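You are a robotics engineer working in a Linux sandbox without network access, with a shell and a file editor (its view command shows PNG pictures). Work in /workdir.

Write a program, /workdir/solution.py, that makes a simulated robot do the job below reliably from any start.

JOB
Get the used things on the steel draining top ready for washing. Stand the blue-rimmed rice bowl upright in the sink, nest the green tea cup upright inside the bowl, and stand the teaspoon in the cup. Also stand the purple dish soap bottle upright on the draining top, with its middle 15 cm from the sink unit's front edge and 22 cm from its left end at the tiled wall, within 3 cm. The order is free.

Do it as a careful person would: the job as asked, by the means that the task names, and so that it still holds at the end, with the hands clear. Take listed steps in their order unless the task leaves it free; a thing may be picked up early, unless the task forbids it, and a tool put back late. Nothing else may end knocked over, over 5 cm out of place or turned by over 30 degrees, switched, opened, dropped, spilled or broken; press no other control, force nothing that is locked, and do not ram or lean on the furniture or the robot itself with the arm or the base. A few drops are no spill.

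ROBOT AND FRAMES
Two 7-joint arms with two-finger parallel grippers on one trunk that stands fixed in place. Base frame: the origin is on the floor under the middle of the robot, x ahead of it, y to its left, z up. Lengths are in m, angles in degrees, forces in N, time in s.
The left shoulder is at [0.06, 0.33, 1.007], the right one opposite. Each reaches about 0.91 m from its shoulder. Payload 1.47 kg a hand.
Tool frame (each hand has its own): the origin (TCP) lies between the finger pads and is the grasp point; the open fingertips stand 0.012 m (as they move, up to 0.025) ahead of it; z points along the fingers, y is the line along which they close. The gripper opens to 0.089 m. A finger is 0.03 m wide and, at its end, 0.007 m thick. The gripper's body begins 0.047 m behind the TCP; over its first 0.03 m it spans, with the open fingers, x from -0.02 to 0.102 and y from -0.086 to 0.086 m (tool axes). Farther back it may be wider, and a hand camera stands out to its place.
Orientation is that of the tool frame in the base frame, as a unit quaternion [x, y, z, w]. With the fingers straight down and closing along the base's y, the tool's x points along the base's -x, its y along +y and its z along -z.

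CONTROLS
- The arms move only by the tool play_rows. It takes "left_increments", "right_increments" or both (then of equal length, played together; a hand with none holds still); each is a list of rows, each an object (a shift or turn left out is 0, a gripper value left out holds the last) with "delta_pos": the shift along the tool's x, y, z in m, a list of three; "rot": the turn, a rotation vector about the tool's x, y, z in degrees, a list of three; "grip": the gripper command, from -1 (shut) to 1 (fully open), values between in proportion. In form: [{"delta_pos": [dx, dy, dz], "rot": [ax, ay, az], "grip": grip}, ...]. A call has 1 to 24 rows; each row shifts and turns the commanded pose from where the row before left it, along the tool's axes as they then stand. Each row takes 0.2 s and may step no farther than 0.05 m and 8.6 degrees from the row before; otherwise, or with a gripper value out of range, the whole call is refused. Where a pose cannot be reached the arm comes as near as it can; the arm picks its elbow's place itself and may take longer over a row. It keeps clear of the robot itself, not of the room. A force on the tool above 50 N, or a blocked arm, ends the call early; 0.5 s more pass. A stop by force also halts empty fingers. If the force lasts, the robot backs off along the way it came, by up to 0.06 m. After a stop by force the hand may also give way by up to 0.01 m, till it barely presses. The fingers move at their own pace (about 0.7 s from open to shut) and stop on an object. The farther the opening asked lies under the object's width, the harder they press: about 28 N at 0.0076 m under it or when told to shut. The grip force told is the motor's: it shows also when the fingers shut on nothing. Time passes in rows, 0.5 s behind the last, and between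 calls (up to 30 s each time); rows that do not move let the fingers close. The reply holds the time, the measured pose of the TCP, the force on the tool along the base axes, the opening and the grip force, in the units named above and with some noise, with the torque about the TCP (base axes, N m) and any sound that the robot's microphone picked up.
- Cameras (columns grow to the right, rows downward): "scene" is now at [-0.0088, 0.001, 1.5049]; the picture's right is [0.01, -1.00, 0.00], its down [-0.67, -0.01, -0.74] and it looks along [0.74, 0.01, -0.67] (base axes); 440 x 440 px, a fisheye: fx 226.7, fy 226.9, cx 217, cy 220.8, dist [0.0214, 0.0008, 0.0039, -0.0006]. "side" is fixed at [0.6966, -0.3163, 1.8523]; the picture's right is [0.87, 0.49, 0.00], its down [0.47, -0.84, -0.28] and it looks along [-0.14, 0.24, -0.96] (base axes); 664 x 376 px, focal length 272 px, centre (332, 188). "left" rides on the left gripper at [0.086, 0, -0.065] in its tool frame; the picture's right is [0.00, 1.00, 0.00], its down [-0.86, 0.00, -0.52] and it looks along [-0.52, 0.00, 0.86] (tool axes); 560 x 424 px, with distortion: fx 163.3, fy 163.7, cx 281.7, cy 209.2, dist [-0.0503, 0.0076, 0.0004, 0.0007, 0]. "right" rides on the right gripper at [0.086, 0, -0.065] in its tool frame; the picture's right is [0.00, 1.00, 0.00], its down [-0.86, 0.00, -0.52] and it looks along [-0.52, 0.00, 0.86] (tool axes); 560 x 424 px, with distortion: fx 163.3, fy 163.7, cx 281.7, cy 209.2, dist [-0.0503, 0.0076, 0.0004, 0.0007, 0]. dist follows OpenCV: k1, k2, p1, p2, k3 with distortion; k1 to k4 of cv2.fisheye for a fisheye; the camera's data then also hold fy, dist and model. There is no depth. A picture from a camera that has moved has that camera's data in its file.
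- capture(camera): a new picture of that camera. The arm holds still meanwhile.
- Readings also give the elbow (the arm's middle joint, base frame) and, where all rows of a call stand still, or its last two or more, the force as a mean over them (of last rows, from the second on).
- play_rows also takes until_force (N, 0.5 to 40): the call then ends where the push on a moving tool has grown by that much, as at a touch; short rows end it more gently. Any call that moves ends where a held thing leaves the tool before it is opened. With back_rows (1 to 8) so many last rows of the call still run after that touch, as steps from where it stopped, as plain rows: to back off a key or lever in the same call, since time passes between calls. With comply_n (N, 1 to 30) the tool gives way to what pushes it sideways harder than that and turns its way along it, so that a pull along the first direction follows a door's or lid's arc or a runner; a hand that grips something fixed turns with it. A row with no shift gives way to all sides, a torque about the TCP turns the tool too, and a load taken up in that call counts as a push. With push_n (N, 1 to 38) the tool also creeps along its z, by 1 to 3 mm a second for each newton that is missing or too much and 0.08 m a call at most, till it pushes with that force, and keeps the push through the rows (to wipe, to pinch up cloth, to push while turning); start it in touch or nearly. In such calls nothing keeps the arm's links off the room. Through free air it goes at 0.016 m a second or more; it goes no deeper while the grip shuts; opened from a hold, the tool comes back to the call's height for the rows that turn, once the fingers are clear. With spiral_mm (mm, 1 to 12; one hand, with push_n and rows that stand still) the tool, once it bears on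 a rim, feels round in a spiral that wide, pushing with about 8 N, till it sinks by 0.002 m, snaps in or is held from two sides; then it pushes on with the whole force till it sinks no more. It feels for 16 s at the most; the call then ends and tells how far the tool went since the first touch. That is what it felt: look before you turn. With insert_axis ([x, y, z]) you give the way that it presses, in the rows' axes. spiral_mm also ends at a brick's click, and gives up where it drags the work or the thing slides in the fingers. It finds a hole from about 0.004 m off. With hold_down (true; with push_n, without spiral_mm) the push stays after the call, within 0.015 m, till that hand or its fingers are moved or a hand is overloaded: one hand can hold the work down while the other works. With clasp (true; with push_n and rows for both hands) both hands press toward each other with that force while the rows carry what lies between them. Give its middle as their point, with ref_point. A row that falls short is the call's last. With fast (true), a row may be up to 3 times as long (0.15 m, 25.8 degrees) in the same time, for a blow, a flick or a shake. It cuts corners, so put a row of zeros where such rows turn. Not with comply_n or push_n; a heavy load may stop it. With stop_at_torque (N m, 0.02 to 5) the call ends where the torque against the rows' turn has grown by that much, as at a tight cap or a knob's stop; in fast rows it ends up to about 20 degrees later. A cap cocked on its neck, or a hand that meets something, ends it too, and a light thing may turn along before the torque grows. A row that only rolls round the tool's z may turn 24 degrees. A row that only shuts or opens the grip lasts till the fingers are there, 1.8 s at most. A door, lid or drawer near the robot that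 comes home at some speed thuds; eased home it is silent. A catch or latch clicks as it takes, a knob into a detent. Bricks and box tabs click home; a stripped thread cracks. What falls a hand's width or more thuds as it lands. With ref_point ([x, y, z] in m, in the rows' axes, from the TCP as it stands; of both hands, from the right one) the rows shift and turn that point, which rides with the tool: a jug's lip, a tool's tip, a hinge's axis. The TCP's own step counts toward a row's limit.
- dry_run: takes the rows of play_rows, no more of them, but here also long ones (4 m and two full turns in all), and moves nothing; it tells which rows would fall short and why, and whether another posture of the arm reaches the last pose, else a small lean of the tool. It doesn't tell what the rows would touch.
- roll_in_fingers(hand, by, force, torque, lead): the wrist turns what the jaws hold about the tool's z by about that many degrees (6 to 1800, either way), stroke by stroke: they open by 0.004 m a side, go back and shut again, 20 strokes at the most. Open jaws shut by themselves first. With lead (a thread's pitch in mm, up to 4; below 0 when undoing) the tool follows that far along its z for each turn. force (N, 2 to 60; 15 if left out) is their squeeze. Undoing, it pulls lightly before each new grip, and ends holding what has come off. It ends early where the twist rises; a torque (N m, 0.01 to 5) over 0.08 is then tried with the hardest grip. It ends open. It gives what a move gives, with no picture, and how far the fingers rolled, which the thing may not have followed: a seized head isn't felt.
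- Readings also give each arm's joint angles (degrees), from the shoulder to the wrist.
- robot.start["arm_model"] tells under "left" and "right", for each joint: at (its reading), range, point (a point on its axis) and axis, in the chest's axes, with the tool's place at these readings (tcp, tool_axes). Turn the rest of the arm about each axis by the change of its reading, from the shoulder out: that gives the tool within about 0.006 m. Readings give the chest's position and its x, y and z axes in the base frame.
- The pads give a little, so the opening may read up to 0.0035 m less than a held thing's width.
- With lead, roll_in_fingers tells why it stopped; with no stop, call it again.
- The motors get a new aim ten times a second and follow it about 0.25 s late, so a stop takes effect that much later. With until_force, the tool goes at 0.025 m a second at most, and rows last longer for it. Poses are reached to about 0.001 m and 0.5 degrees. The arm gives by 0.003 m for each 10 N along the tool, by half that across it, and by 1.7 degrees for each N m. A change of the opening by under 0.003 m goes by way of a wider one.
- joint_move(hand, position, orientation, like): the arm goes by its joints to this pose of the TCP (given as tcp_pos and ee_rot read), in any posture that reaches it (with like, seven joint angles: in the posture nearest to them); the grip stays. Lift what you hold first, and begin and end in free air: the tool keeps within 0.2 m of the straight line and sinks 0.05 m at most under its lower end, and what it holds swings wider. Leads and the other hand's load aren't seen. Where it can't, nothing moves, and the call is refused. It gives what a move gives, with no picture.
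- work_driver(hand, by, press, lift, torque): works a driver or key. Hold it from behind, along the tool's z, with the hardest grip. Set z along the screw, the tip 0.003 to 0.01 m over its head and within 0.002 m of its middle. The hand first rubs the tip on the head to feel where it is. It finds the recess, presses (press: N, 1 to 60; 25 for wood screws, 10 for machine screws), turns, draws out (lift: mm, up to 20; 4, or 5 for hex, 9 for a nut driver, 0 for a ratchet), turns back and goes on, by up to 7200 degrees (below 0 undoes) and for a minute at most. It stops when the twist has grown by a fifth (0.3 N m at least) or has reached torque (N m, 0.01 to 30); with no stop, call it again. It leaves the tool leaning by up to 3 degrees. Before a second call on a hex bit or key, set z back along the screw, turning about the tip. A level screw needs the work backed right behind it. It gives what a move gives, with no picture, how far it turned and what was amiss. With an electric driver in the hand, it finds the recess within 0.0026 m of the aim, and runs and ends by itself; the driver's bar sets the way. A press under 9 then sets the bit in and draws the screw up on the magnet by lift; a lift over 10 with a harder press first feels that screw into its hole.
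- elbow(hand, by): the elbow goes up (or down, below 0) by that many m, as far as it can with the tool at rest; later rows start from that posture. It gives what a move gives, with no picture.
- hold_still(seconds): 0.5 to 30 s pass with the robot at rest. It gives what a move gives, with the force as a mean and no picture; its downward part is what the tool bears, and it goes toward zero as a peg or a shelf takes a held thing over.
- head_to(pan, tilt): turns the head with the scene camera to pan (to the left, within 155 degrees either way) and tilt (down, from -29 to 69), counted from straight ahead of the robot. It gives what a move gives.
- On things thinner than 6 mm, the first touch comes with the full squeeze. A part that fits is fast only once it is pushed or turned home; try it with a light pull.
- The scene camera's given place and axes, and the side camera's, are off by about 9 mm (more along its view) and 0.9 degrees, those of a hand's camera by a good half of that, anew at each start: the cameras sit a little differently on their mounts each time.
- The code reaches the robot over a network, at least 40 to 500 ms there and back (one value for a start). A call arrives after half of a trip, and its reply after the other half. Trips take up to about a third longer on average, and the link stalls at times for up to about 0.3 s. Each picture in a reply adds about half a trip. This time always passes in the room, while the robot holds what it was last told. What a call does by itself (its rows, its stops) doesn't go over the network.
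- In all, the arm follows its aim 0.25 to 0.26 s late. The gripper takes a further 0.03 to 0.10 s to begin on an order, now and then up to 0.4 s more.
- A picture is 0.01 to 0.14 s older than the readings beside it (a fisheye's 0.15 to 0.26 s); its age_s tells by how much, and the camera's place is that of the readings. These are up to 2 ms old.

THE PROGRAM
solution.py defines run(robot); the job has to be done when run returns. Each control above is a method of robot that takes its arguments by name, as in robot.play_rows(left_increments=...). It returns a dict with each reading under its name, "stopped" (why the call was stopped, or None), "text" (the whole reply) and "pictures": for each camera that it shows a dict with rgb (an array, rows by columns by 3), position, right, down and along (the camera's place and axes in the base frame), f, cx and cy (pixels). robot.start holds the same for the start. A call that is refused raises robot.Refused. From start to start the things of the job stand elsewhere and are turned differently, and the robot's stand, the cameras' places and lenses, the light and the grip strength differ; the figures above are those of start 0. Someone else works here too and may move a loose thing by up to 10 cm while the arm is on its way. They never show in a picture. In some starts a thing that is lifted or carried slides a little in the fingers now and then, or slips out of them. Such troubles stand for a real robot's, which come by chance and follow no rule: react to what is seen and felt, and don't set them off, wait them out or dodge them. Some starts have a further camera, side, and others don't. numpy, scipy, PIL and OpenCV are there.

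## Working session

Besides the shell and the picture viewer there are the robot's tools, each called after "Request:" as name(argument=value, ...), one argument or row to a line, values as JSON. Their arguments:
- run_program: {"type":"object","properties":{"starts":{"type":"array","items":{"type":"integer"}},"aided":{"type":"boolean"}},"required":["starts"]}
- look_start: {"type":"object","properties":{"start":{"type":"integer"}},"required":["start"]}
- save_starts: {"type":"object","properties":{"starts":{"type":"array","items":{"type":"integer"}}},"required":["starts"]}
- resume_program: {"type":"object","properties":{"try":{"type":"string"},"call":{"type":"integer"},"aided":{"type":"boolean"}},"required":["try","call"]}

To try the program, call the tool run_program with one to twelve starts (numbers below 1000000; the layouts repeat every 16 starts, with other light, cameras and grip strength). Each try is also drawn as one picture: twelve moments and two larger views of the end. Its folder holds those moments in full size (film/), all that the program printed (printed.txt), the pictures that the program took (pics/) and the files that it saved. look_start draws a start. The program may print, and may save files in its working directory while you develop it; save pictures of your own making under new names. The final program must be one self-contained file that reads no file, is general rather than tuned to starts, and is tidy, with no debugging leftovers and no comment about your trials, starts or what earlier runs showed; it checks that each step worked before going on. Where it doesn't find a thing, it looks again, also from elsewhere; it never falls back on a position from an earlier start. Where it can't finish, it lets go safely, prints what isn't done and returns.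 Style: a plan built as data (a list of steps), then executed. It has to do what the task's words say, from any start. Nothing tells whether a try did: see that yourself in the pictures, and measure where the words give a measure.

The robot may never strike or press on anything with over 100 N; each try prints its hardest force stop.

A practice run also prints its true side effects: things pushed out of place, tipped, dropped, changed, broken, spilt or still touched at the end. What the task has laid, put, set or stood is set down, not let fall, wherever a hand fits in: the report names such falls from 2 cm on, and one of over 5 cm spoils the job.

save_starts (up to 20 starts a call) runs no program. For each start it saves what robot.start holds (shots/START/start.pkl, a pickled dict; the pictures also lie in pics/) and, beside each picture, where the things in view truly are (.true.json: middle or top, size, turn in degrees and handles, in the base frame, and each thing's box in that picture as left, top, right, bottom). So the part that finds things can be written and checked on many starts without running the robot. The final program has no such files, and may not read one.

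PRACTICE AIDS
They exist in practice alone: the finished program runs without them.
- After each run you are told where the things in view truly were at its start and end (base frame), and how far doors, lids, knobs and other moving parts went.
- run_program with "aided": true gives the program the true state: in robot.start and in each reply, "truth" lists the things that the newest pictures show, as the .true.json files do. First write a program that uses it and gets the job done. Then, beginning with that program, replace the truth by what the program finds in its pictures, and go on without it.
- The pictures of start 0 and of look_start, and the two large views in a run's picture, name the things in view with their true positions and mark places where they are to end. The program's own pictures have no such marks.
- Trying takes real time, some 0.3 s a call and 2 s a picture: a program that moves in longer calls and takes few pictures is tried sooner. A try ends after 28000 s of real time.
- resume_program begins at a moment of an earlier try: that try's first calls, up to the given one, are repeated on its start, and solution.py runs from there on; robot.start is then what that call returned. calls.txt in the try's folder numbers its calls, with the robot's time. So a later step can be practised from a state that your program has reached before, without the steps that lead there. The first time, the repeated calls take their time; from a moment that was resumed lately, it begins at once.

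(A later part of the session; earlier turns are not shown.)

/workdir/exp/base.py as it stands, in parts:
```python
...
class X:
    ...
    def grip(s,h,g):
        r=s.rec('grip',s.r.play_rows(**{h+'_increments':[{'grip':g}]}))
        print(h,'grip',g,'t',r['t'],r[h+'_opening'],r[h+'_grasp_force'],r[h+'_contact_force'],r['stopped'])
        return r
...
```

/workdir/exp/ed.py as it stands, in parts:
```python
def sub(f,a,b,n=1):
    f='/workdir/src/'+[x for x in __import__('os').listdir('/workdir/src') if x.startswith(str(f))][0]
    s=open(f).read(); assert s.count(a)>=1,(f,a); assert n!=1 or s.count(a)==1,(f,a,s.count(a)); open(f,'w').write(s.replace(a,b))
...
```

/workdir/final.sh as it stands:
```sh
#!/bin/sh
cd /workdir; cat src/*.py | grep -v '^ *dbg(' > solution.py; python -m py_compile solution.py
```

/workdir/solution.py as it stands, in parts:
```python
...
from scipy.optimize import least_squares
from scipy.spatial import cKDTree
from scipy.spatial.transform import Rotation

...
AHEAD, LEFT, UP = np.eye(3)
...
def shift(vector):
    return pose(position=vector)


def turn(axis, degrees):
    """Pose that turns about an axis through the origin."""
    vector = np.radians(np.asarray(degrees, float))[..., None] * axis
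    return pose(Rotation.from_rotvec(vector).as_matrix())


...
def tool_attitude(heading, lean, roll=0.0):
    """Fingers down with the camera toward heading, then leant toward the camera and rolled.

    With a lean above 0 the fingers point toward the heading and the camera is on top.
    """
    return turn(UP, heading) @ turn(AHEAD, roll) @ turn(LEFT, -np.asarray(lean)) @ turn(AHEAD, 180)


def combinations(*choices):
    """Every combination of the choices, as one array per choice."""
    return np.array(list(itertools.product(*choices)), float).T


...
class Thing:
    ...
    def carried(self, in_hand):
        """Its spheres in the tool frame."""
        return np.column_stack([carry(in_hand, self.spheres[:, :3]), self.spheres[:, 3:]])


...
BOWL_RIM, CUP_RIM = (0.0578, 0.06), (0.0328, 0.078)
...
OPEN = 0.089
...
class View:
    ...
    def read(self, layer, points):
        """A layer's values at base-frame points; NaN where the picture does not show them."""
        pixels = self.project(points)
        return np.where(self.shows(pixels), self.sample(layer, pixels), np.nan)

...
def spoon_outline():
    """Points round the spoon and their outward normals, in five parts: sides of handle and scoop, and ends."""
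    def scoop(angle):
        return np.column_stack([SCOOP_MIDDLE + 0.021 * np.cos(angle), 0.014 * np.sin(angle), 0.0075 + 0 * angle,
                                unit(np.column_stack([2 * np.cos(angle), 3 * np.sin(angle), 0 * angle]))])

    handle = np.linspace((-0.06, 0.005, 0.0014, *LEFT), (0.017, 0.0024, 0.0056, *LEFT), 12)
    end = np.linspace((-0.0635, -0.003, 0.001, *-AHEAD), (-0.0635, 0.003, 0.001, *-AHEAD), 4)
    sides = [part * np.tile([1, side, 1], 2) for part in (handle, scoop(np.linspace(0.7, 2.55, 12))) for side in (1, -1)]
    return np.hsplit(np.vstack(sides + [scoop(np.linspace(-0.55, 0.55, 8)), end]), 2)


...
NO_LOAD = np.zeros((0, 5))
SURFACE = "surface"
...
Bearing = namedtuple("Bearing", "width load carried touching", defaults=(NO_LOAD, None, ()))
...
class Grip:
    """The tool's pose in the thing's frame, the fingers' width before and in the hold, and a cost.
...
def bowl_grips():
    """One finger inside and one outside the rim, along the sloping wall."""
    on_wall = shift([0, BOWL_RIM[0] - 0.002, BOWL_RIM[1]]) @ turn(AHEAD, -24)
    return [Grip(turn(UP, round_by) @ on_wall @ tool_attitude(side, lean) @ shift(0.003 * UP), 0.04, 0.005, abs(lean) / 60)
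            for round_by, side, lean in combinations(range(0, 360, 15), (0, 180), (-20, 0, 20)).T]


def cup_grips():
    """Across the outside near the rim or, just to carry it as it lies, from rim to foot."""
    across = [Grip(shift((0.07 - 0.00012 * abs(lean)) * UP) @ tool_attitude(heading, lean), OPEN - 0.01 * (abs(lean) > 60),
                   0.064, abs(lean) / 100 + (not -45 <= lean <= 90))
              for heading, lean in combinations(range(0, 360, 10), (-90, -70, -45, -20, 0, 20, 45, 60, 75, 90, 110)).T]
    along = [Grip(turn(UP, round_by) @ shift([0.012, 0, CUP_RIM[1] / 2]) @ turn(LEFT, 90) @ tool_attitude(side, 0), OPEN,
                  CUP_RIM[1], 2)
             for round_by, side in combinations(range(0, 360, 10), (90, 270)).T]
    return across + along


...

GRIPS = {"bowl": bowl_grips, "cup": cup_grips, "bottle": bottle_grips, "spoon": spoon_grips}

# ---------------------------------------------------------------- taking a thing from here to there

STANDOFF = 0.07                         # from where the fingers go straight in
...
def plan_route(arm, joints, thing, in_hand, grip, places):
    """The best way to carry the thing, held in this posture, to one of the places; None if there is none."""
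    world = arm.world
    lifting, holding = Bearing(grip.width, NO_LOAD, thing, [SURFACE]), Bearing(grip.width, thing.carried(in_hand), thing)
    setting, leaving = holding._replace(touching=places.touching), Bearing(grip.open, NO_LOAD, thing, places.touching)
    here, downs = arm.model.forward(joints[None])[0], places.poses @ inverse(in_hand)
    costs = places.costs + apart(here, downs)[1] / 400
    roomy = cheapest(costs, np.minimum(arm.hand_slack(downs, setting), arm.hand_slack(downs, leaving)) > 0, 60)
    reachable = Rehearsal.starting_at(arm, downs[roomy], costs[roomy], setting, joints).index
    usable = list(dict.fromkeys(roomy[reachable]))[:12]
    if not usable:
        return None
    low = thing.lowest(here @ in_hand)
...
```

```bash
cd /workdir && python - <<'E'
exec(open('exp/ed.py').read())
sub(10,'from scipy.spatial import cKDTree\n','')
sub(45,'''    sides = [part * np.tile([1, side, 1], 2) for part in (handle, scoop(np.linspace(0.7, 2.55, 12))) for side in (1, -1)]
''','''    sides = [part * np.tile([1, side, 1], 2)
             for part in (handle, scoop(np.linspace(0.7, 2.55, 12))) for side in (1, -1)]
''')
sub(70,'''    return [Grip(turn(UP, round_by) @ on_wall @ tool_attitude(side, lean) @ shift(0.003 * UP), 0.04, 0.005, abs(lean) / 60)
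''','''    return [Grip(turn(UP, round_by) @ on_wall @ tool_attitude(side, lean) @ shift(0.003 * UP),
                 0.04, 0.005, abs(lean) / 60)
''')
sub(70,'''    across = [Grip(shift((0.07 - 0.00012 * abs(lean)) * UP) @ tool_attitude(heading, lean), OPEN - 0.01 * (abs(lean) > 60),
                   0.064, abs(lean) / 100 + (not -45 <= lean <= 90))
              for heading, lean in combinations(range(0, 360, 10), (-90, -70, -45, -20, 0, 20, 45, 60, 75, 90, 110)).T]
    along = [Grip(turn(UP, round_by) @ shift([0.012, 0, CUP_RIM[1] / 2]) @ turn(LEFT, 90) @ tool_attitude(side, 0), OPEN,
                  CUP_RIM[1], 2)
''','''    across = [Grip(shift((0.07 - 0.00012 * abs(lean)) * UP) @ tool_attitude(heading, lean),
                   OPEN - 0.01 * (abs(lean) > 60), 0.064, abs(lean) / 100 + (not -45 <= lean <= 90))
              for heading, lean in combinations(range(0, 360, 10), (-90, -70, -45, -20, 0, 20, 45, 60, 75, 90, 110)).T]
    along = [Grip(turn(UP, round_by) @ shift([0.012, 0, CUP_RIM[1] / 2]) @ turn(LEFT, 90) @ tool_attitude(side, 0),
                  OPEN, CUP_RIM[1], 2)
''')
sub(70,'''    lifting, holding = Bearing(grip.width, NO_LOAD, thing, [SURFACE]), Bearing(grip.width, thing.carried(in_hand), thing)
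''','''    lifting = Bearing(grip.width, NO_LOAD, thing, [SURFACE])
    holding = Bearing(grip.width, thing.carried(in_hand), thing)
''')
s=open('src/60_world.py').read().rstrip('\n')+'\n\n\n'; open('src/60_world.py','w').write(s)
sub(70,'''"spoon": spoon_grips}

# -----''','''"spoon": spoon_grips}


# -----''')
s=open('src/80_plan.py').read().rstrip('\n')+'\n'; open('src/80_plan.py','w').write(s)
E
./final.sh; awk 'length>120' solution.py; ./mk.sh; tail -c 300 src/80_plan.py
```

```text
  if persist(survey, world):
        for _ in range(ROUNDS):
            placed = work_through(world)
        free_hands(world)
        for arm in world.arms.values():
            persist(park, arm)
    for step in PLAN:
        print(f"{'Done' if step.thing in placed else 'Not done'}: {step.aim}")
```

Request:
run_program(
  starts=[51,46,37,33,36,39,45,49,50,52,53,54],
  aided=true,
)

```text
start 51: the program ran to its end; ended at 390 s after 186 calls; force stops 0; side effects: none; picture: runs/022_start51/film.png
truly, at the start (base frame, m): used rice bowl middle [0.3, 0.35, 0.831], turned 82.0 degrees; sink bowl top [0.49, -0.146, 0.64], turned -90.0 degrees; tea cup middle [0.516, 0.236, 0.839], turned 146.0 degrees; teaspoon middle [0.42, 0.449, 0.802], turned 178.0 degrees; dish soap bottle middle [0.525, -0.468, 0.894], turned 146.0 degrees; draining top top [0.45, 0.32, 0.8], turned -90.0 degrees; heater outlet hose middle [0.611, -0.021, 0.988], turned to 0.0 degrees (shut 0.0, open 40.0); heater ignition button middle [0.638, 0.05, 1.093], slid to -0.0 (shut 0.0, open 0.005); heater outlet lever middle [0.552, -0.124, 0.94], turned to 0.0 degrees (shut 0.0, open 70.0); heater temperature dial middle [0.653, 0.05, 1.093], turned to 100.0 degrees (shut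 0.0, open 200.0); heater capacity slider middle [0.682, 0.083, 1.018], slid to 0.032 (shut 0.0, open 0.032); heater water valve middle [0.745, -0.131, 1.049], turned to 180.0 degrees (shut 0.0, open 180.0); cold tap handle middle [0.745, -0.185, 1.042], turned to 0.0 degrees (shut 0.0, open 150.0); cold tap spout middle [0.671, -0.234, 0.922], turned to 0.0 degrees (shut 0.0, open 100.0); microfibre cloth middle [0.623, 0.334, 1.404], its own corners [[0.551, 0.297, 1.324], [0.691, 0.356, 1.332], [0.69, 0.372, 1.337], [0.544, 0.318, 1.341]], 9% lying open; microfibre cloth middle [0.622, 0.334, 1.408], its own corners [[0.566, 0.276, 1.33], [0.689, 0.352, 1.329], [0.68, 0.377, 1.332], [0.544, 0.338, 1.34]], 15% lying open
truly, at the end (base frame, m): used rice bowl middle [0.418, -0.103, 0.671], turned 19.0 degrees; sink bowl top [0.49, -0.146, 0.64], turned -90.0 degrees; tea cup middle [0.42, -0.103, 0.687], turned 144.0 degrees; teaspoon middle [0.423, -0.122, 0.71], turned 100.0 degrees; dish soap bottle middle [0.398, 0.271, 0.894], turned -101.0 degrees; draining top top [0.45, 0.32, 0.8], turned -90.0 degrees; net sponge middle [0.415, -0.472, 1.163], turned -85.0 degrees
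truly, parts that move: heater outlet hose turns from 0 (shut) to 40 (open) degrees: 0 at the start, 0 to 0 on the way, 0 at the end; heater ignition button slides from 0 (shut) to 5 (open) mm: -0 at the start, -0 to -0 on the way, -0 at the end; heater outlet lever turns from 0 (shut) to 70 (open) degrees: 0 at the start, 0 to 0 on the way, 0 at the end; heater temperature dial turns from 0 (shut) to 200 (open) degrees: 100 at the start, 100 to 100 on the way, 100 at the end; heater capacity slider slides from 0 (shut) to 32 (open) mm: 32 at the start, 32 to 32 on the way, 32 at the end; heater water valve turns from 0 (shut) to 180 (open) degrees: 180 at the start, 180 to 180 on the way, 180 at the end; cold tap handle turns from 0 (shut) to 150 (open) degrees: 0 at the start, 0 to 0 on the way, 0 at the end; cold tap spout turns from 0 (shut) to 100 (open) degrees: 0 at the start, 0 to 0 on the way, 0 at the end
Done: stand the bowl in the sink
Done: nest the cup in the bowl
Done: stand the spoon in the cup
Done: stand the soap on the draining top

start 46: the program ran to its end; ended at 331 s after 195 calls; force stops 0; side effects: none; picture: runs/022_start46/film.png
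truly, at the start (base frame, m): used rice bowl middle [0.397, 0.329, 0.831], turned -82.0 degrees; sink bowl top [0.59, -0.146, 0.64], turned -90.0 degrees; tea cup middle [0.543, 0.207, 0.839], turned -39.0 degrees; teaspoon middle [0.573, 0.405, 0.802], turned -68.0 degrees; dish soap bottle middle [0.759, -0.453, 0.894], turned -152.0 degrees; draining top top [0.55, 0.32, 0.8], turned -90.0 degrees; heater outlet lever middle [0.652, -0.124, 0.94], turned to 0.0 degrees (shut 0.0, open 70.0); heater outlet hose middle [0.711, -0.022, 0.988], turned to 0.0 degrees (shut 0.0, open 40.0); heater ignition button middle [0.738, 0.05, 1.093], slid to -0.0 (shut 0.0, open 0.005); heater temperature dial middle [0.753, 0.05, 1.093], turned to 100.0 degrees (shut 0.0, open 200.0); net sponge middle [0.514, -0.472, 1.163], turned -85.0 degrees; microfibre cloth middle [0.723, 0.334, 1.404], its own corners [[0.651, 0.297, 1.324], [0.791, 0.356, 1.332], [0.79, 0.372, 1.337], [0.644, 0.318, 1.341]], 9% lying open; microfibre cloth middle [0.722, 0.334, 1.408], its own corners [[0.666, 0.276, 1.33], [0.79, 0.352, 1.329], [0.78, 0.376, 1.332], [0.644, 0.338, 1.34]], 15% lying open
truly, at the end (base frame, m): used rice bowl middle [0.516, -0.102, 0.671], turned -84.0 degrees; sink bowl top [0.59, -0.146, 0.64], turned -90.0 degrees; tea cup middle [0.516, -0.102, 0.687], turned -37.0 degrees; teaspoon middle [0.515, -0.123, 0.711], turned 83.0 degrees; dish soap bottle middle [0.49, 0.272, 0.894], turned -80.0 degrees; draining top top [0.55, 0.32, 0.8], turned -90.0 degrees; net sponge middle [0.514, -0.472, 1.163], turned -85.0 degrees
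truly, parts that move: heater outlet lever turns from 0 (shut) to 70 (open) degrees: 0 at the start, 0 to 0 on the way, 0 at the end; heater outlet hose turns from 0 (shut) to 40 (open) degrees: 0 at the start, 0 to 0 on the way, 0 at the end; heater ignition button slides from 0 (shut) to 5 (open) mm: -0 at the start, -0 to -0 on the way, -0 at the end; heater temperature dial turns from 0 (shut) to 200 (open) degrees: 100 at the start, 100 to 100 on the way, 100 at the end; cold tap spout turns from 0 (shut) to 100 (open) degrees: 0 at the start, 0 to 0 on the way, 0 at the end; heater water valve turns from 0 (shut) to 180 (open) degrees: 180 at the start, 180 to 180 on the way, 180 at the end; cold tap handle turns from 0 (shut) to 150 (open) degrees: 0 at the start, 0 to 0 on the way, 0 at the end; heater capacity slider slides from 0 (shut) to 32 (open) mm: 32 at the start, 32 to 32 on the way, 32 at the end
stand the bowl in the sink: the bowl is not where it was
Done: stand the bowl in the sink
Done: nest the cup in the bowl
Done: stand the spoon in the cup
Done: stand the soap on the draining top

start 37: the program ran to its end; ended at 328 s after 186 calls; force stops 0; side effects: none; picture: runs/022_start37/film.png
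truly, at the start (base frame, m): used rice bowl middle [0.413, 0.213, 0.831], turned 153.0 degrees; sink bowl top [0.54, -0.146, 0.64], turned -90.0 degrees; tea cup middle [0.557, 0.181, 0.839], turned -175.0 degrees; teaspoon middle [0.578, 0.281, 0.802], turned -3.0 degrees; dish soap bottle middle [0.691, -0.459, 0.894], turned 0.0 degrees; draining top top [0.5, 0.32, 0.8], turned -90.0 degrees; heater outlet lever middle [0.602, -0.124, 0.94], turned to 0.0 degrees (shut 0.0, open 70.0); heater outlet hose middle [0.661, -0.022, 0.988], turned to 0.0 degrees (shut 0.0, open 40.0); heater ignition button middle [0.688, 0.05, 1.093], slid to -0.0 (shut 0.0, open 0.005); heater temperature dial middle [0.703, 0.05, 1.093], turned to 100.0 degrees (shut 0.0, open 200.0); heater capacity slider middle [0.732, 0.083, 1.018], slid to 0.032 (shut 0.0, open 0.032); net sponge middle [0.464, -0.472, 1.163], turned -85.0 degrees; heater water valve middle [0.795, -0.131, 1.049], turned to 180.0 degrees (shut 0.0, open 180.0); cold tap spout middle [0.721, -0.235, 0.922], turned to 0.0 degrees (shut 0.0, open 100.0); cold tap handle middle [0.795, -0.185, 1.042], turned to 0.0 degrees (shut 0.0, open 150.0); microfibre cloth middle [0.673, 0.334, 1.404], its own corners [[0.601, 0.297, 1.324], [0.741, 0.356, 1.332], [0.74, 0.372, 1.337], [0.594, 0.318, 1.341]], 9% lying open
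truly, at the end (base frame, m): used rice bowl middle [0.47, -0.099, 0.671], turned 160.0 degrees; sink bowl top [0.54, -0.146, 0.64], turned -90.0 degrees; tea cup middle [0.471, -0.101, 0.687], turned -178.0 degrees; teaspoon middle [0.461, -0.119, 0.71], turned 61.0 degrees; dish soap bottle middle [0.451, 0.276, 0.894], turned 120.0 degrees; draining top top [0.5, 0.32, 0.8], turned -90.0 degrees; net sponge middle [0.464, -0.472, 1.163], turned -85.0 degrees
truly, parts that move: heater outlet lever turns from 0 (shut) to 70 (open) degrees: 0 at the start, 0 to 0 on the way, 0 at the end; heater outlet hose turns from 0 (shut) to 40 (open) degrees: 0 at the start, 0 to 0 on the way, 0 at the end; heater ignition button slides from 0 (shut) to 5 (open) mm: -0 at the start, -0 to -0 on the way, -0 at the end; heater temperature dial turns from 0 (shut) to 200 (open) degrees: 100 at the start, 100 to 100 on the way, 100 at the end; heater capacity slider slides from 0 (shut) to 32 (open) mm: 32 at the start, 32 to 32 on the way, 32 at the end; heater water valve turns from 0 (shut) to 180 (open) degrees: 180 at the start, 180 to 180 on the way, 180 at the end; cold tap spout turns from 0 (shut) to 100 (open) degrees: 0 at the start, 0 to 0 on the way, 0 at the end; cold tap handle turns from 0 (shut) to 150 (open) degrees: 0 at the start, 0 to 0 on the way, 0 at the end
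stand the soap on the draining top: the bottle has slid in the fingers
Done: stand the bowl in the sink
Done: nest the cup in the bowl
Done: stand the spoon in the cup
Done: stand the soap on the draining top

start 33: the program ran to its end; ended at 284 s after 167 calls; force stops 0; side effects: none; picture: runs/022_start33/film.png
truly, at the start (base frame, m): used rice bowl middle [0.413, 0.303, 0.831], turned 9.0 degrees; sink bowl top [0.59, -0.146, 0.64], turned -90.0 degrees; tea cup middle [0.676, 0.271, 0.839], turned -70.0 degrees; teaspoon middle [0.577, 0.265, 0.802], turned 99.0 degrees; dish soap bottle middle [0.749, -0.453, 0.894], turned -152.0 degrees; draining top top [0.55, 0.32, 0.8], turned -90.0 degrees; heater outlet lever middle [0.652, -0.124, 0.94], turned to 0.0 degrees (shut 0.0, open 70.0); heater outlet hose middle [0.711, -0.022, 0.988], turned to 0.0 degrees (shut 0.0, open 40.0); heater ignition button middle [0.738, 0.05, 1.093], slid to -0.0 (shut 0.0, open 0.005); heater temperature dial middle [0.753, 0.05, 1.093], turned to 100.0 degrees (shut 0.0, open 200.0); heater capacity slider middle [0.782, 0.083, 1.018], slid to 0.032 (shut 0.0, open 0.032); net sponge middle [0.514, -0.472, 1.163], turned -85.0 degrees
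truly, at the end (base frame, m): used rice bowl middle [0.522, -0.104, 0.671], turned -30.0 degrees; sink bowl top [0.59, -0.146, 0.64], turned -90.0 degrees; tea cup middle [0.521, -0.106, 0.687], turned -71.0 degrees; teaspoon middle [0.516, -0.127, 0.711], turned 79.0 degrees; dish soap bottle middle [0.494, 0.269, 0.894], turned -79.0 degrees; draining top top [0.55, 0.32, 0.8], turned -90.0 degrees; net sponge middle [0.514, -0.472, 1.163], turned -85.0 degrees
truly, parts that move: heater outlet lever turns from 0 (shut) to 70 (open) degrees: 0 at the start, 0 to 0 on the way, 0 at the end; heater outlet hose turns from 0 (shut) to 40 (open) degrees: 0 at the start, 0 to 0 on the way, 0 at the end; heater ignition button slides from 0 (shut) to 5 (open) mm: -0 at the start, -0 to -0 on the way, -0 at the end; heater temperature dial turns from 0 (shut) to 200 (open) degrees: 100 at the start, 100 to 100 on the way, 100 at the end; heater capacity slider slides from 0 (shut) to 32 (open) mm: 32 at the start, 32 to 32 on the way, 32 at the end; cold tap spout turns from 0 (shut) to 100 (open) degrees: 0 at the start, 0 to 0 on the way, 0 at the end; heater water valve turns from 0 (shut) to 180 (open) degrees: 180 at the start, 180 to 180 on the way, 180 at the end; cold tap handle turns from 0 (shut) to 150 (open) degrees: 0 at the start, 0 to 0 on the way, 0 at the end
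Done: stand the bowl in the sink
Done: nest the cup in the bowl
Done: stand the spoon in the cup
Done: stand the soap on the draining top

start 36: the program ran to its end; ended at 373 s after 183 calls; force stops 0; side effects: none; picture: runs/022_start36/film.png
truly, at the start (base frame, m): used rice bowl middle [0.399, 0.344, 0.831], turned -140.0 degrees; sink bowl top [0.54, -0.146, 0.64], turned -90.0 degrees; tea cup middle [0.507, 0.191, 0.839], turned 177.0 degrees; teaspoon middle [0.594, 0.261, 0.802], turned -179.0 degrees; dish soap bottle middle [0.637, -0.474, 0.894], turned 12.0 degrees; draining top top [0.5, 0.32, 0.8], turned -90.0 degrees; heater outlet lever middle [0.602, -0.124, 0.94], turned to 0.0 degrees (shut 0.0, open 70.0); heater outlet hose middle [0.661, -0.021, 0.988], turned to 0.0 degrees (shut 0.0, open 40.0); heater ignition button middle [0.688, 0.05, 1.093], slid to -0.0 (shut 0.0, open 0.005); heater temperature dial middle [0.703, 0.05, 1.093], turned to 100.0 degrees (shut 0.0, open 200.0); heater capacity slider middle [0.732, 0.083, 1.018], slid to 0.032 (shut 0.0, open 0.032); microfibre cloth middle [0.673, 0.334, 1.404], its own corners [[0.601, 0.297, 1.324], [0.741, 0.356, 1.332], [0.74, 0.372, 1.337], [0.594, 0.318, 1.341]], 9% lying open; microfibre cloth middle [0.672, 0.334, 1.408], its own corners [[0.616, 0.276, 1.33], [0.739, 0.352, 1.329], [0.73, 0.377, 1.332], [0.594, 0.338, 1.34]], 15% lying open; heater water valve middle [0.795, -0.131, 1.049], turned to 180.0 degrees (shut 0.0, open 180.0); cold tap spout middle [0.721, -0.234, 0.922], turned to 0.0 degrees (shut 0.0, open 100.0); net sponge middle [0.465, -0.472, 1.163], turned -85.0 degrees
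truly, at the end (base frame, m): used rice bowl middle [0.469, -0.102, 0.671], turned -159.0 degrees; sink bowl top [0.54, -0.146, 0.64], turned -90.0 degrees; tea cup middle [0.47, -0.101, 0.687], turned 176.0 degrees; teaspoon middle [0.462, -0.114, 0.706], turned 57.0 degrees; dish soap bottle middle [0.449, 0.273, 0.894], turned 120.0 degrees; draining top top [0.5, 0.32, 0.8], turned -90.0 degrees; net sponge middle [0.465, -0.472, 1.163], turned -85.0 degrees
truly, parts that move: heater outlet lever turns from 0 (shut) to 70 (open) degrees: 0 at the start, 0 to 0 on the way, 0 at the end; heater outlet hose turns from 0 (shut) to 40 (open) degrees: 0 at the start, 0 to 0 on the way, 0 at the end; heater ignition button slides from 0 (shut) to 5 (open) mm: -0 at the start, -0 to -0 on the way, -0 at the end; heater temperature dial turns from 0 (shut) to 200 (open) degrees: 100 at the start, 100 to 100 on the way, 100 at the end; heater capacity slider slides from 0 (shut) to 32 (open) mm: 32 at the start, 32 to 32 on the way, 32 at the end; heater water valve turns from 0 (shut) to 180 (open) degrees: 180 at the start, 180 to 180 on the way, 180 at the end; cold tap spout turns from 0 (shut) to 100 (open) degrees: 0 at the start, 0 to 0 on the way, 0 at the end; cold tap handle turns from 0 (shut) to 150 (open) degrees: 0 at the start, 0 to 0 on the way, 0 at the end
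Done: stand the bowl in the sink
Done: nest the cup in the bowl
Done: stand the spoon in the cup
Done: stand the soap on the draining top

start 39: the program ran to its end; ended at 403 s after 184 calls; force stops 0; side effects: none; picture: runs/022_start39/film.png
truly, at the start (base frame, m): used rice bowl middle [0.421, 0.357, 0.831], turned -148.0 degrees; sink bowl top [0.59, -0.146, 0.64], turned -90.0 degrees; tea cup middle [0.47, 0.213, 0.839], turned -56.0 degrees; teaspoon middle [0.527, 0.381, 0.802], turned -90.0 degrees; dish soap bottle middle [0.685, -0.467, 0.894], turned 86.0 degrees; draining top top [0.55, 0.32, 0.8], turned -90.0 degrees; heater outlet lever middle [0.652, -0.124, 0.94], turned to 0.0 degrees (shut 0.0, open 70.0); heater ignition button middle [0.738, 0.05, 1.093], slid to -0.0 (shut 0.0, open 0.005); heater outlet hose middle [0.711, -0.022, 0.988], turned to 0.0 degrees (shut 0.0, open 40.0); heater temperature dial middle [0.753, 0.05, 1.093], turned to 100.0 degrees (shut 0.0, open 200.0); heater capacity slider middle [0.782, 0.083, 1.018], slid to 0.032 (shut 0.0, open 0.032)
truly, at the end (base frame, m): used rice bowl middle [0.517, -0.103, 0.671], turned 116.0 degrees; sink bowl top [0.59, -0.146, 0.64], turned -90.0 degrees; tea cup middle [0.519, -0.104, 0.687], turned -55.0 degrees; teaspoon middle [0.518, -0.125, 0.711], turned 80.0 degrees; dish soap bottle middle [0.498, 0.272, 0.894], turned -160.0 degrees; draining top top [0.55, 0.32, 0.8], turned -90.0 degrees; net sponge middle [0.514, -0.472, 1.163], turned -85.0 degrees
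truly, parts that move: heater outlet lever turns from 0 (shut) to 70 (open) degrees: 0 at the start, 0 to 0 on the way, 0 at the end; heater ignition button slides from 0 (shut) to 5 (open) mm: -0 at the start, -0 to -0 on the way, -0 at the end; heater outlet hose turns from 0 (shut) to 40 (open) degrees: 0 at the start, 0 to 0 on the way, 0 at the end; heater temperature dial turns from 0 (shut) to 200 (open) degrees: 100 at the start, 100 to 100 on the way, 100 at the end; heater capacity slider slides from 0 (shut) to 32 (open) mm: 32 at the start, 32 to 32 on the way, 32 at the end; heater water valve turns from 0 (shut) to 180 (open) degrees: 180 at the start, 180 to 180 on the way, 180 at the end; cold tap spout turns from 0 (shut) to 100 (open) degrees: 0 at the start, 0 to 0 on the way, 0 at the end; cold tap handle turns from 0 (shut) to 150 (open) degrees: 0 at the start, 0 to 0 on the way, 0 at the end
Done: stand the bowl in the sink
Done: nest the cup in the bowl
Done: stand the spoon in the cup
Done: stand the soap on the draining top

start 45: the program ran to its end; ended at 286 s after 159 calls; force stops 0; side effects: none; picture: runs/022_start45/film.png
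truly, at the start (base frame, m): used rice bowl middle [0.414, 0.29, 0.831], turned 96.0 degrees; sink bowl top [0.54, -0.146, 0.64], turned -90.0 degrees; tea cup middle [0.566, 0.177, 0.839], turned 86.0 degrees; teaspoon middle [0.396, 0.426, 0.802], turned 139.0 degrees; dish soap bottle middle [0.745, -0.454, 0.894], turned -113.0 degrees; draining top top [0.5, 0.32, 0.8], turned -90.0 degrees; microfibre cloth middle [0.673, 0.334, 1.404], its own corners [[0.601, 0.297, 1.324], [0.741, 0.356, 1.332], [0.74, 0.372, 1.337], [0.594, 0.318, 1.341]], 9% lying open; microfibre cloth middle [0.672, 0.334, 1.408], its own corners [[0.616, 0.276, 1.33], [0.74, 0.352, 1.329], [0.73, 0.376, 1.332], [0.594, 0.338, 1.34]], 15% lying open; heater outlet lever middle [0.602, -0.124, 0.94], turned to 0.0 degrees (shut 0.0, open 70.0); heater gas cock middle [0.75, 0.42, 1.007], turned to 90.0 degrees (shut 0.0, open 90.0); heater battery drawer middle [0.779, 0.225, 1.076], slid to 0.0 (shut 0.0, open 0.085); heater outlet hose middle [0.661, -0.022, 0.988], turned to 0.0 degrees (shut 0.0, open 40.0); heater ignition button middle [0.688, 0.05, 1.093], slid to -0.0 (shut 0.0, open 0.005); heater temperature dial middle [0.703, 0.05, 1.093], turned to 100.0 degrees (shut 0.0, open 200.0); heater capacity slider middle [0.732, 0.083, 1.018], slid to 0.032 (shut 0.0, open 0.032); spare gas cock middle [0.75, 0.332, 0.897], turned to 0.0 degrees (shut 0.0, open 90.0)
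truly, at the end (base frame, m): used rice bowl middle [0.467, -0.1, 0.671], turned 75.0 degrees; sink bowl top [0.54, -0.146, 0.64], turned -90.0 degrees; tea cup middle [0.467, -0.101, 0.687], turned 88.0 degrees; teaspoon middle [0.465, -0.121, 0.711], turned 81.0 degrees; dish soap bottle middle [0.449, 0.274, 0.894], turned -42.0 degrees; draining top top [0.5, 0.32, 0.8], turned -90.0 degrees; net sponge middle [0.464, -0.472, 1.163], turned -85.0 degrees
truly, parts that move: heater outlet lever turns from 0 (shut) to 70 (open) degrees: 0 at the start, 0 to 0 on the way, 0 at the end; heater gas cock turns from 0 (shut) to 90 (open) degrees: 90 at the start, 90 to 90 on the way, 90 at the end; heater battery drawer slides from 0 (shut) to 85 (open) mm: 0 at the start, 0 to 0 on the way, 0 at the end; heater outlet hose turns from 0 (shut) to 40 (open) degrees: 0 at the start, 0 to 0 on the way, 0 at the end; heater ignition button slides from 0 (shut) to 5 (open) mm: -0 at the start, -0 to -0 on the way, -0 at the end; heater temperature dial turns from 0 (shut) to 200 (open) degrees: 100 at the start, 100 to 100 on the way, 100 at the end; heater capacity slider slides from 0 (shut) to 32 (open) mm: 32 at the start, 32 to 32 on the way, 32 at the end; spare gas cock turns from 0 (shut) to 90 (open) degrees: 0 at the start, 0 to 0 on the way, 0 at the end
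Done: stand the bowl in the sink
Done: nest the cup in the bowl
Done: stand the spoon in the cup
Done: stand the soap on the draining top

start 49: the program ran to its end; ended at 263 s after 160 calls; force stops 0; side effects: none; picture: runs/022_start49/film.png
truly, at the start (base frame, m): used rice bowl middle [0.413, 0.303, 0.831], turned 9.0 degrees; sink bowl top [0.59, -0.146, 0.64], turned -90.0 degrees; tea cup middle [0.676, 0.271, 0.839], turned -70.0 degrees; teaspoon middle [0.577, 0.265, 0.802], turned 99.0 degrees; dish soap bottle middle [0.749, -0.453, 0.894], turned -152.0 degrees; draining top top [0.55, 0.32, 0.8], turned -90.0 degrees; heater outlet lever middle [0.652, -0.124, 0.94], turned to 0.0 degrees (shut 0.0, open 70.0); heater outlet hose middle [0.711, -0.021, 0.988], turned to 0.0 degrees (shut 0.0, open 40.0); net sponge middle [0.515, -0.472, 1.163], turned -85.0 degrees; heater ignition button middle [0.738, 0.05, 1.093], slid to -0.0 (shut 0.0, open 0.005); heater temperature dial middle [0.753, 0.05, 1.093], turned to 100.0 degrees (shut 0.0, open 200.0)
truly, at the end (base frame, m): used rice bowl middle [0.519, -0.103, 0.671], turned -28.0 degrees; sink bowl top [0.59, -0.146, 0.64], turned -90.0 degrees; tea cup middle [0.518, -0.103, 0.687], turned -113.0 degrees; teaspoon middle [0.506, -0.121, 0.711], turned 58.0 degrees; dish soap bottle middle [0.499, 0.273, 0.894], turned -61.0 degrees; draining top top [0.55, 0.32, 0.8], turned -90.0 degrees; net sponge middle [0.515, -0.472, 1.163], turned -85.0 degrees
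truly, parts that move: heater outlet lever turns from 0 (shut) to 70 (open) degrees: 0 at the start, 0 to 0 on the way, 0 at the end; heater outlet hose turns from 0 (shut) to 40 (open) degrees: 0 at the start, 0 to 0 on the way, 0 at the end; heater ignition button slides from 0 (shut) to 5 (open) mm: -0 at the start, -0 to -0 on the way, -0 at the end; heater temperature dial turns from 0 (shut) to 200 (open) degrees: 100 at the start, 100 to 100 on the way, 100 at the end; cold tap spout turns from 0 (shut) to 100 (open) degrees: 0 at the start, 0 to 0 on the way, 0 at the end; heater water valve turns from 0 (shut) to 180 (open) degrees: 180 at the start, 180 to 180 on the way, 180 at the end; cold tap handle turns from 0 (shut) to 150 (open) degrees: 0 at the start, 0 to 0 on the way, 0 at the end; heater capacity slider slides from 0 (shut) to 32 (open) mm: 32 at the start, 32 to 32 on the way, 32 at the end
Done: stand the bowl in the sink
Done: nest the cup in the bowl
Done: stand the spoon in the cup
Done: stand the soap on the draining top

start 50: the program ran to its end; ended at 315 s after 168 calls; force stops 0; side effects: none; picture: runs/022_start50/film.png
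truly, at the start (base frame, m): used rice bowl middle [0.471, 0.423, 0.831], turned -81.0 degrees; sink bowl top [0.64, -0.146, 0.64], turned -90.0 degrees; tea cup middle [0.757, 0.245, 0.839], turned 8.0 degrees; teaspoon middle [0.578, 0.287, 0.802], turned -3.0 degrees; dish soap bottle middle [0.845, -0.455, 0.894], turned -107.0 degrees; draining top top [0.6, 0.32, 0.8], turned -90.0 degrees; heater outlet lever middle [0.702, -0.124, 0.94], turned to 0.0 degrees (shut 0.0, open 70.0); heater outlet hose middle [0.761, -0.022, 0.988], turned to 0.0 degrees (shut 0.0, open 40.0); heater ignition button middle [0.788, 0.05, 1.093], slid to -0.0 (shut 0.0, open 0.005); heater temperature dial middle [0.803, 0.05, 1.093], turned to 100.0 degrees (shut 0.0, open 200.0)
truly, at the end (base frame, m): used rice bowl middle [0.566, -0.101, 0.671], turned -162.0 degrees; sink bowl top [0.64, -0.146, 0.64], turned -90.0 degrees; tea cup middle [0.566, -0.102, 0.687], turned -55.0 degrees; teaspoon middle [0.564, -0.116, 0.706], turned 79.0 degrees; dish soap bottle middle [0.551, 0.273, 0.894], turned -21.0 degrees; draining top top [0.6, 0.32, 0.8], turned -90.0 degrees; net sponge middle [0.564, -0.472, 1.163], turned -85.0 degrees
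truly, parts that move: heater outlet lever turns from 0 (shut) to 70 (open) degrees: 0 at the start, 0 to 0 on the way, 0 at the end; heater outlet hose turns from 0 (shut) to 40 (open) degrees: 0 at the start, 0 to 0 on the way, 0 at the end; heater ignition button slides from 0 (shut) to 5 (open) mm: -0 at the start, -0 to -0 on the way, -0 at the end; heater temperature dial turns from 0 (shut) to 200 (open) degrees: 100 at the start, 100 to 100 on the way, 100 at the end; cold tap spout turns from 0 (shut) to 100 (open) degrees: 0 at the start, 0 to 0 on the way, 0 at the end; cold tap handle turns from 0 (shut) to 150 (open) degrees: 0 at the start, 0 to 0 on the way, 0 at the end; heater water valve turns from 0 (shut) to 180 (open) degrees: 180 at the start, 180 to 180 on the way, 180 at the end; heater capacity slider slides from 0 (shut) to 32 (open) mm: 32 at the start, 32 to 32 on the way, 32 at the end
Done: stand the bowl in the sink
Done: nest the cup in the bowl
Done: stand the spoon in the cup
Done: stand the soap on the draining top

start 52: the program ran to its end; ended at 343 s after 186 calls; force stops 0; side effects: none; picture: runs/022_start52/film.png
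truly, at the start (base frame, m): used rice bowl middle [0.399, 0.344, 0.831], turned -140.0 degrees; sink bowl top [0.54, -0.146, 0.64], turned -90.0 degrees; tea cup middle [0.507, 0.191, 0.839], turned 177.0 degrees; teaspoon middle [0.594, 0.261, 0.802], turned -179.0 degrees; dish soap bottle middle [0.637, -0.474, 0.894], turned 12.0 degrees; draining top top [0.5, 0.32, 0.8], turned -90.0 degrees; heater outlet hose middle [0.661, -0.022, 0.988], turned to 0.0 degrees (shut 0.0, open 40.0); heater outlet lever middle [0.602, -0.124, 0.94], turned to 0.0 degrees (shut 0.0, open 70.0); heater ignition button middle [0.688, 0.05, 1.093], slid to -0.0 (shut 0.0, open 0.005); heater temperature dial middle [0.703, 0.05, 1.093], turned to 100.0 degrees (shut 0.0, open 200.0); heater capacity slider middle [0.732, 0.083, 1.018], slid to 0.032 (shut 0.0, open 0.032); heater water valve middle [0.795, -0.131, 1.049], turned to 180.0 degrees (shut 0.0, open 180.0); cold tap handle middle [0.795, -0.185, 1.042], turned to 0.0 degrees (shut 0.0, open 150.0); cold tap spout middle [0.721, -0.235, 0.922], turned to 0.0 degrees (shut 0.0, open 100.0); heater battery drawer middle [0.779, 0.225, 1.076], slid to 0.0 (shut 0.0, open 0.085); microfibre cloth middle [0.673, 0.334, 1.404], its own corners [[0.601, 0.297, 1.324], [0.741, 0.356, 1.332], [0.74, 0.372, 1.337], [0.594, 0.318, 1.341]], 9% lying open
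truly, at the end (base frame, m): used rice bowl middle [0.464, -0.101, 0.671], turned -164.0 degrees; sink bowl top [0.54, -0.146, 0.64], turned -90.0 degrees; tea cup middle [0.465, -0.101, 0.687], turned 174.0 degrees; teaspoon middle [0.454, -0.121, 0.712], turned 59.0 degrees; dish soap bottle middle [0.444, 0.27, 0.894], turned 119.0 degrees; draining top top [0.5, 0.32, 0.8], turned -90.0 degrees; net sponge middle [0.464, -0.472, 1.163], turned -85.0 degrees
truly, parts that move: heater outlet hose turns from 0 (shut) to 40 (open) degrees: 0 at the start, 0 to 0 on the way, 0 at the end; heater outlet lever turns from 0 (shut) to 70 (open) degrees: 0 at the start, 0 to 0 on the way, 0 at the end; heater ignition button slides from 0 (shut) to 5 (open) mm: -0 at the start, -0 to -0 on the way, -0 at the end; heater temperature dial turns from 0 (shut) to 200 (open) degrees: 100 at the start, 100 to 100 on the way, 100 at the end; heater capacity slider slides from 0 (shut) to 32 (open) mm: 32 at the start, 32 to 32 on the way, 32 at the end; heater water valve turns from 0 (shut) to 180 (open) degrees: 180 at the start, 180 to 180 on the way, 180 at the end; cold tap handle turns from 0 (shut) to 150 (open) degrees: 0 at the start, 0 to 0 on the way, 0 at the end; cold tap spout turns from 0 (shut) to 100 (open) degrees: 0 at the start, 0 to 0 on the way, 0 at the end
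Done: stand the bowl in the sink
Done: nest the cup in the bowl
Done: stand the spoon in the cup
Done: stand the soap on the draining top

start 53: the program ran to its end; ended at 312 s after 164 calls; force stops 0; side effects: none; picture: runs/022_start53/film.png
truly, at the start (base frame, m): used rice bowl middle [0.413, 0.213, 0.831], turned 153.0 degrees; sink bowl top [0.54, -0.146, 0.64], turned -90.0 degrees; tea cup middle [0.557, 0.181, 0.839], turned -175.0 degrees; teaspoon middle [0.578, 0.281, 0.802], turned -3.0 degrees; dish soap bottle middle [0.691, -0.459, 0.894], turned 0.0 degrees; draining top top [0.5, 0.32, 0.8], turned -90.0 degrees; heater outlet lever middle [0.602, -0.124, 0.94], turned to 0.0 degrees (shut 0.0, open 70.0); heater outlet hose middle [0.661, -0.021, 0.988], turned to 0.0 degrees (shut 0.0, open 40.0); heater ignition button middle [0.688, 0.05, 1.093], slid to -0.0 (shut 0.0, open 0.005); heater temperature dial middle [0.703, 0.05, 1.093], turned to 100.0 degrees (shut 0.0, open 200.0); net sponge middle [0.465, -0.472, 1.163], turned -85.0 degrees; heater capacity slider middle [0.732, 0.083, 1.018], slid to 0.032 (shut 0.0, open 0.032); cold tap spout middle [0.721, -0.234, 0.922], turned to 0.0 degrees (shut 0.0, open 100.0); heater water valve middle [0.795, -0.131, 1.049], turned to 180.0 degrees (shut 0.0, open 180.0); cold tap handle middle [0.795, -0.185, 1.042], turned to 0.0 degrees (shut 0.0, open 150.0)
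truly, at the end (base frame, m): used rice bowl middle [0.465, -0.104, 0.671], turned 130.0 degrees; sink bowl top [0.54, -0.146, 0.64], turned -90.0 degrees; tea cup middle [0.464, -0.104, 0.687], turned -173.0 degrees; teaspoon middle [0.454, -0.121, 0.71], turned 59.0 degrees; dish soap bottle middle [0.448, 0.27, 0.894], turned 120.0 degrees; draining top top [0.5, 0.32, 0.8], turned -90.0 degrees; net sponge middle [0.465, -0.472, 1.163], turned -85.0 degrees
truly, parts that move: heater outlet lever turns from 0 (shut) to 70 (open) degrees: 0 at the start, 0 to 0 on the way, 0 at the end; heater outlet hose turns from 0 (shut) to 40 (open) degrees: 0 at the start, 0 to 0 on the way, 0 at the end; heater ignition button slides from 0 (shut) to 5 (open) mm: -0 at the start, -0 to -0 on the way, -0 at the end; heater temperature dial turns from 0 (shut) to 200 (open) degrees: 100 at the start, 100 to 100 on the way, 100 at the end; heater capacity slider slides from 0 (shut) to 32 (open) mm: 32 at the start, 32 to 32 on the way, 32 at the end; cold tap spout turns from 0 (shut) to 100 (open) degrees: 0 at the start, 0 to 0 on the way, 0 at the end; heater water valve turns from 0 (shut) to 180 (open) degrees: 180 at the start, 180 to 180 on the way, 180 at the end; cold tap handle turns from 0 (shut) to 150 (open) degrees: 0 at the start, 0 to 0 on the way, 0 at the end
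Done: stand the bowl in the sink
Done: nest the cup in the bowl
Done: stand the spoon in the cup
Done: stand the soap on the draining top

start 54: the program ran to its end; ended at 324 s after 160 calls; force stops 0; side effects: none; picture: runs/022_start54/film.png
truly, at the start (base frame, m): used rice bowl middle [0.418, 0.184, 0.831], turned -87.0 degrees; sink bowl top [0.59, -0.146, 0.64], turned -90.0 degrees; tea cup middle [0.578, 0.197, 0.839], turned 66.0 degrees; teaspoon middle [0.438, 0.298, 0.802], turned 19.0 degrees; dish soap bottle middle [0.784, -0.461, 0.894], turned -55.0 degrees; draining top top [0.55, 0.32, 0.8], turned -90.0 degrees; heater outlet lever middle [0.652, -0.124, 0.94], turned to 0.0 degrees (shut 0.0, open 70.0); heater ignition button middle [0.738, 0.05, 1.093], slid to -0.0 (shut 0.0, open 0.005); heater temperature dial middle [0.753, 0.05, 1.093], turned to 100.0 degrees (shut 0.0, open 200.0); heater outlet hose middle [0.711, -0.022, 0.988], turned to 0.0 degrees (shut 0.0, open 40.0)
truly, at the end (base frame, m): used rice bowl middle [0.519, -0.102, 0.671], turned -71.0 degrees; sink bowl top [0.59, -0.146, 0.64], turned -90.0 degrees; tea cup middle [0.52, -0.103, 0.687], turned 85.0 degrees; teaspoon middle [0.519, -0.118, 0.706], turned 81.0 degrees; dish soap bottle middle [0.5, 0.273, 0.894], turned 22.0 degrees; draining top top [0.55, 0.32, 0.8], turned -90.0 degrees; net sponge middle [0.514, -0.472, 1.163], turned -85.0 degrees
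truly, parts that move: heater outlet lever turns from 0 (shut) to 70 (open) degrees: 0 at the start, 0 to 0 on the way, 0 at the end; heater ignition button slides from 0 (shut) to 5 (open) mm: -0 at the start, -0 to -0 on the way, -0 at the end; heater temperature dial turns from 0 (shut) to 200 (open) degrees: 100 at the start, 100 to 100 on the way, 100 at the end; heater outlet hose turns from 0 (shut) to 40 (open) degrees: 0 at the start, 0 to 0 on the way, 0 at the end; cold tap spout turns from 0 (shut) to 100 (open) degrees: 0 at the start, 0 to 0 on the way, 0 at the end; heater capacity slider slides from 0 (shut) to 32 (open) mm: 32 at the start, 32 to 32 on the way, 32 at the end; heater water valve turns from 0 (shut) to 180 (open) degrees: 180 at the start, 180 to 180 on the way, 180 at the end; cold tap handle turns from 0 (shut) to 150 (open) degrees: 0 at the start, 0 to 0 on the way, 0 at the end
Done: stand the bowl in the sink
Done: nest the cup in the bowl
Done: stand the spoon in the cup
Done: stand the soap on the draining top
```

View /workdir/runs/022_start51/film.png

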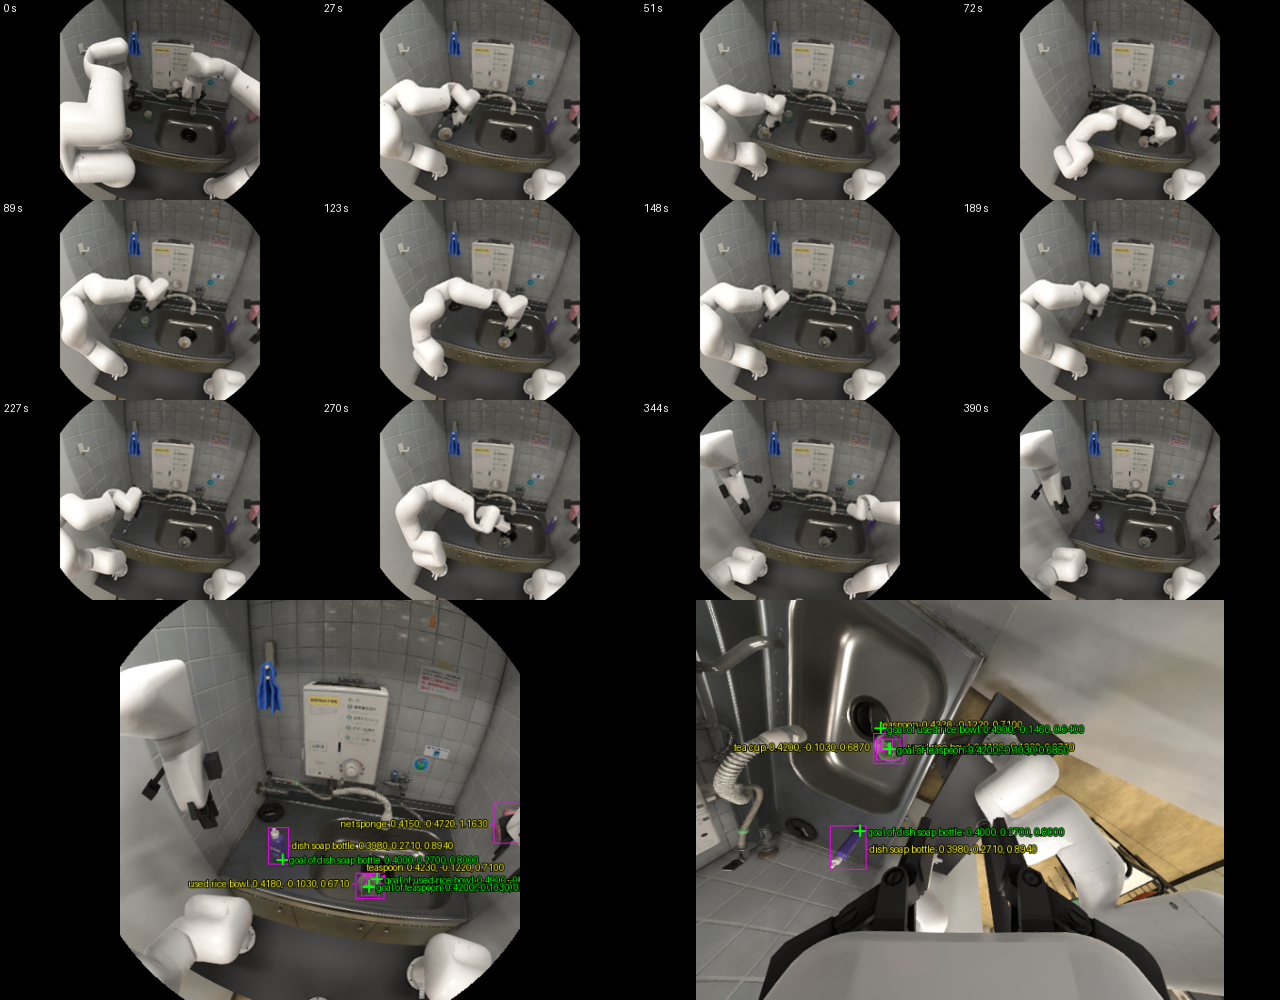

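```bash
cd /workdir; for d in runs/022_*; do echo "$d $(grep -c TROUBLE $d/dbg.txt) $(grep -E '!!|REFUSED|stopped:|TROUBLE' $d/dbg.txt | cut -c1-170 | head -5)"; done; grep -h 'touch' runs/022_*/dbg.txt | awk '{print $(NF-1),$NF}' | sort | uniq -c | sort -k3,3g | awk '{printf "%s %s %s; ",$1,$2,$3}'
```

```text
runs/022_start33 0 
runs/022_start36 0 [170  350.8] REFUSED joint_move it found no way there; nothing moved
runs/022_start37 1 [136  244.7] set_down TROUBLE Trouble the bottle has slid in the fingers
runs/022_start39 0 
runs/022_start45 0 
runs/022_start46 1 [ 20   36.9] pick_up TROUBLE Moved the bowl is not where it was
runs/022_start49 0 
runs/022_start50 0 
runs/022_start51 0 
runs/022_start52 0 
runs/022_start53 0 
runs/022_start54 0 
1 True -0.0059; 1 True -0.0051; 1 True -0.0042; 1 True -0.0032; 1 True -0.0029; 1 True -0.0028; 1 True -0.0026; 1 True -0.0025; 1 True -0.0022; 1 True -0.0021; 2 True -0.002; 3 True -0.0015; 2 True -0.0013; 1 True -0.0012; 2 True -0.0011; 1 True -0.0009; 2 True -0.0008; 2 True -0.0007; 1 True -0.0006; 2 True -0.0005; 1 True -0.0004; 4 True -0.0003; 2 True -0.0002; 2 True -0.0001; 1 True 0.0; 3 True 0.0001; 4 True 0.0003; 1 True 0.0007; 1 True 0.0008; 1 True 0.0009; 1 True 0.0016; 1 True 0.0018; 1 True 0.0039; 1 True 0.0056; 
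```

```bash
cd /workdir && ./final.sh && cp solution.py final_v13.py && grep -nE 'dbg|open\(|pickle|truth' solution.py; md5sum solution.py; wc -l solution.py
```

```text
f8046f946c82c2c04de2f959a168565f  solution.py
1903 solution.py
```

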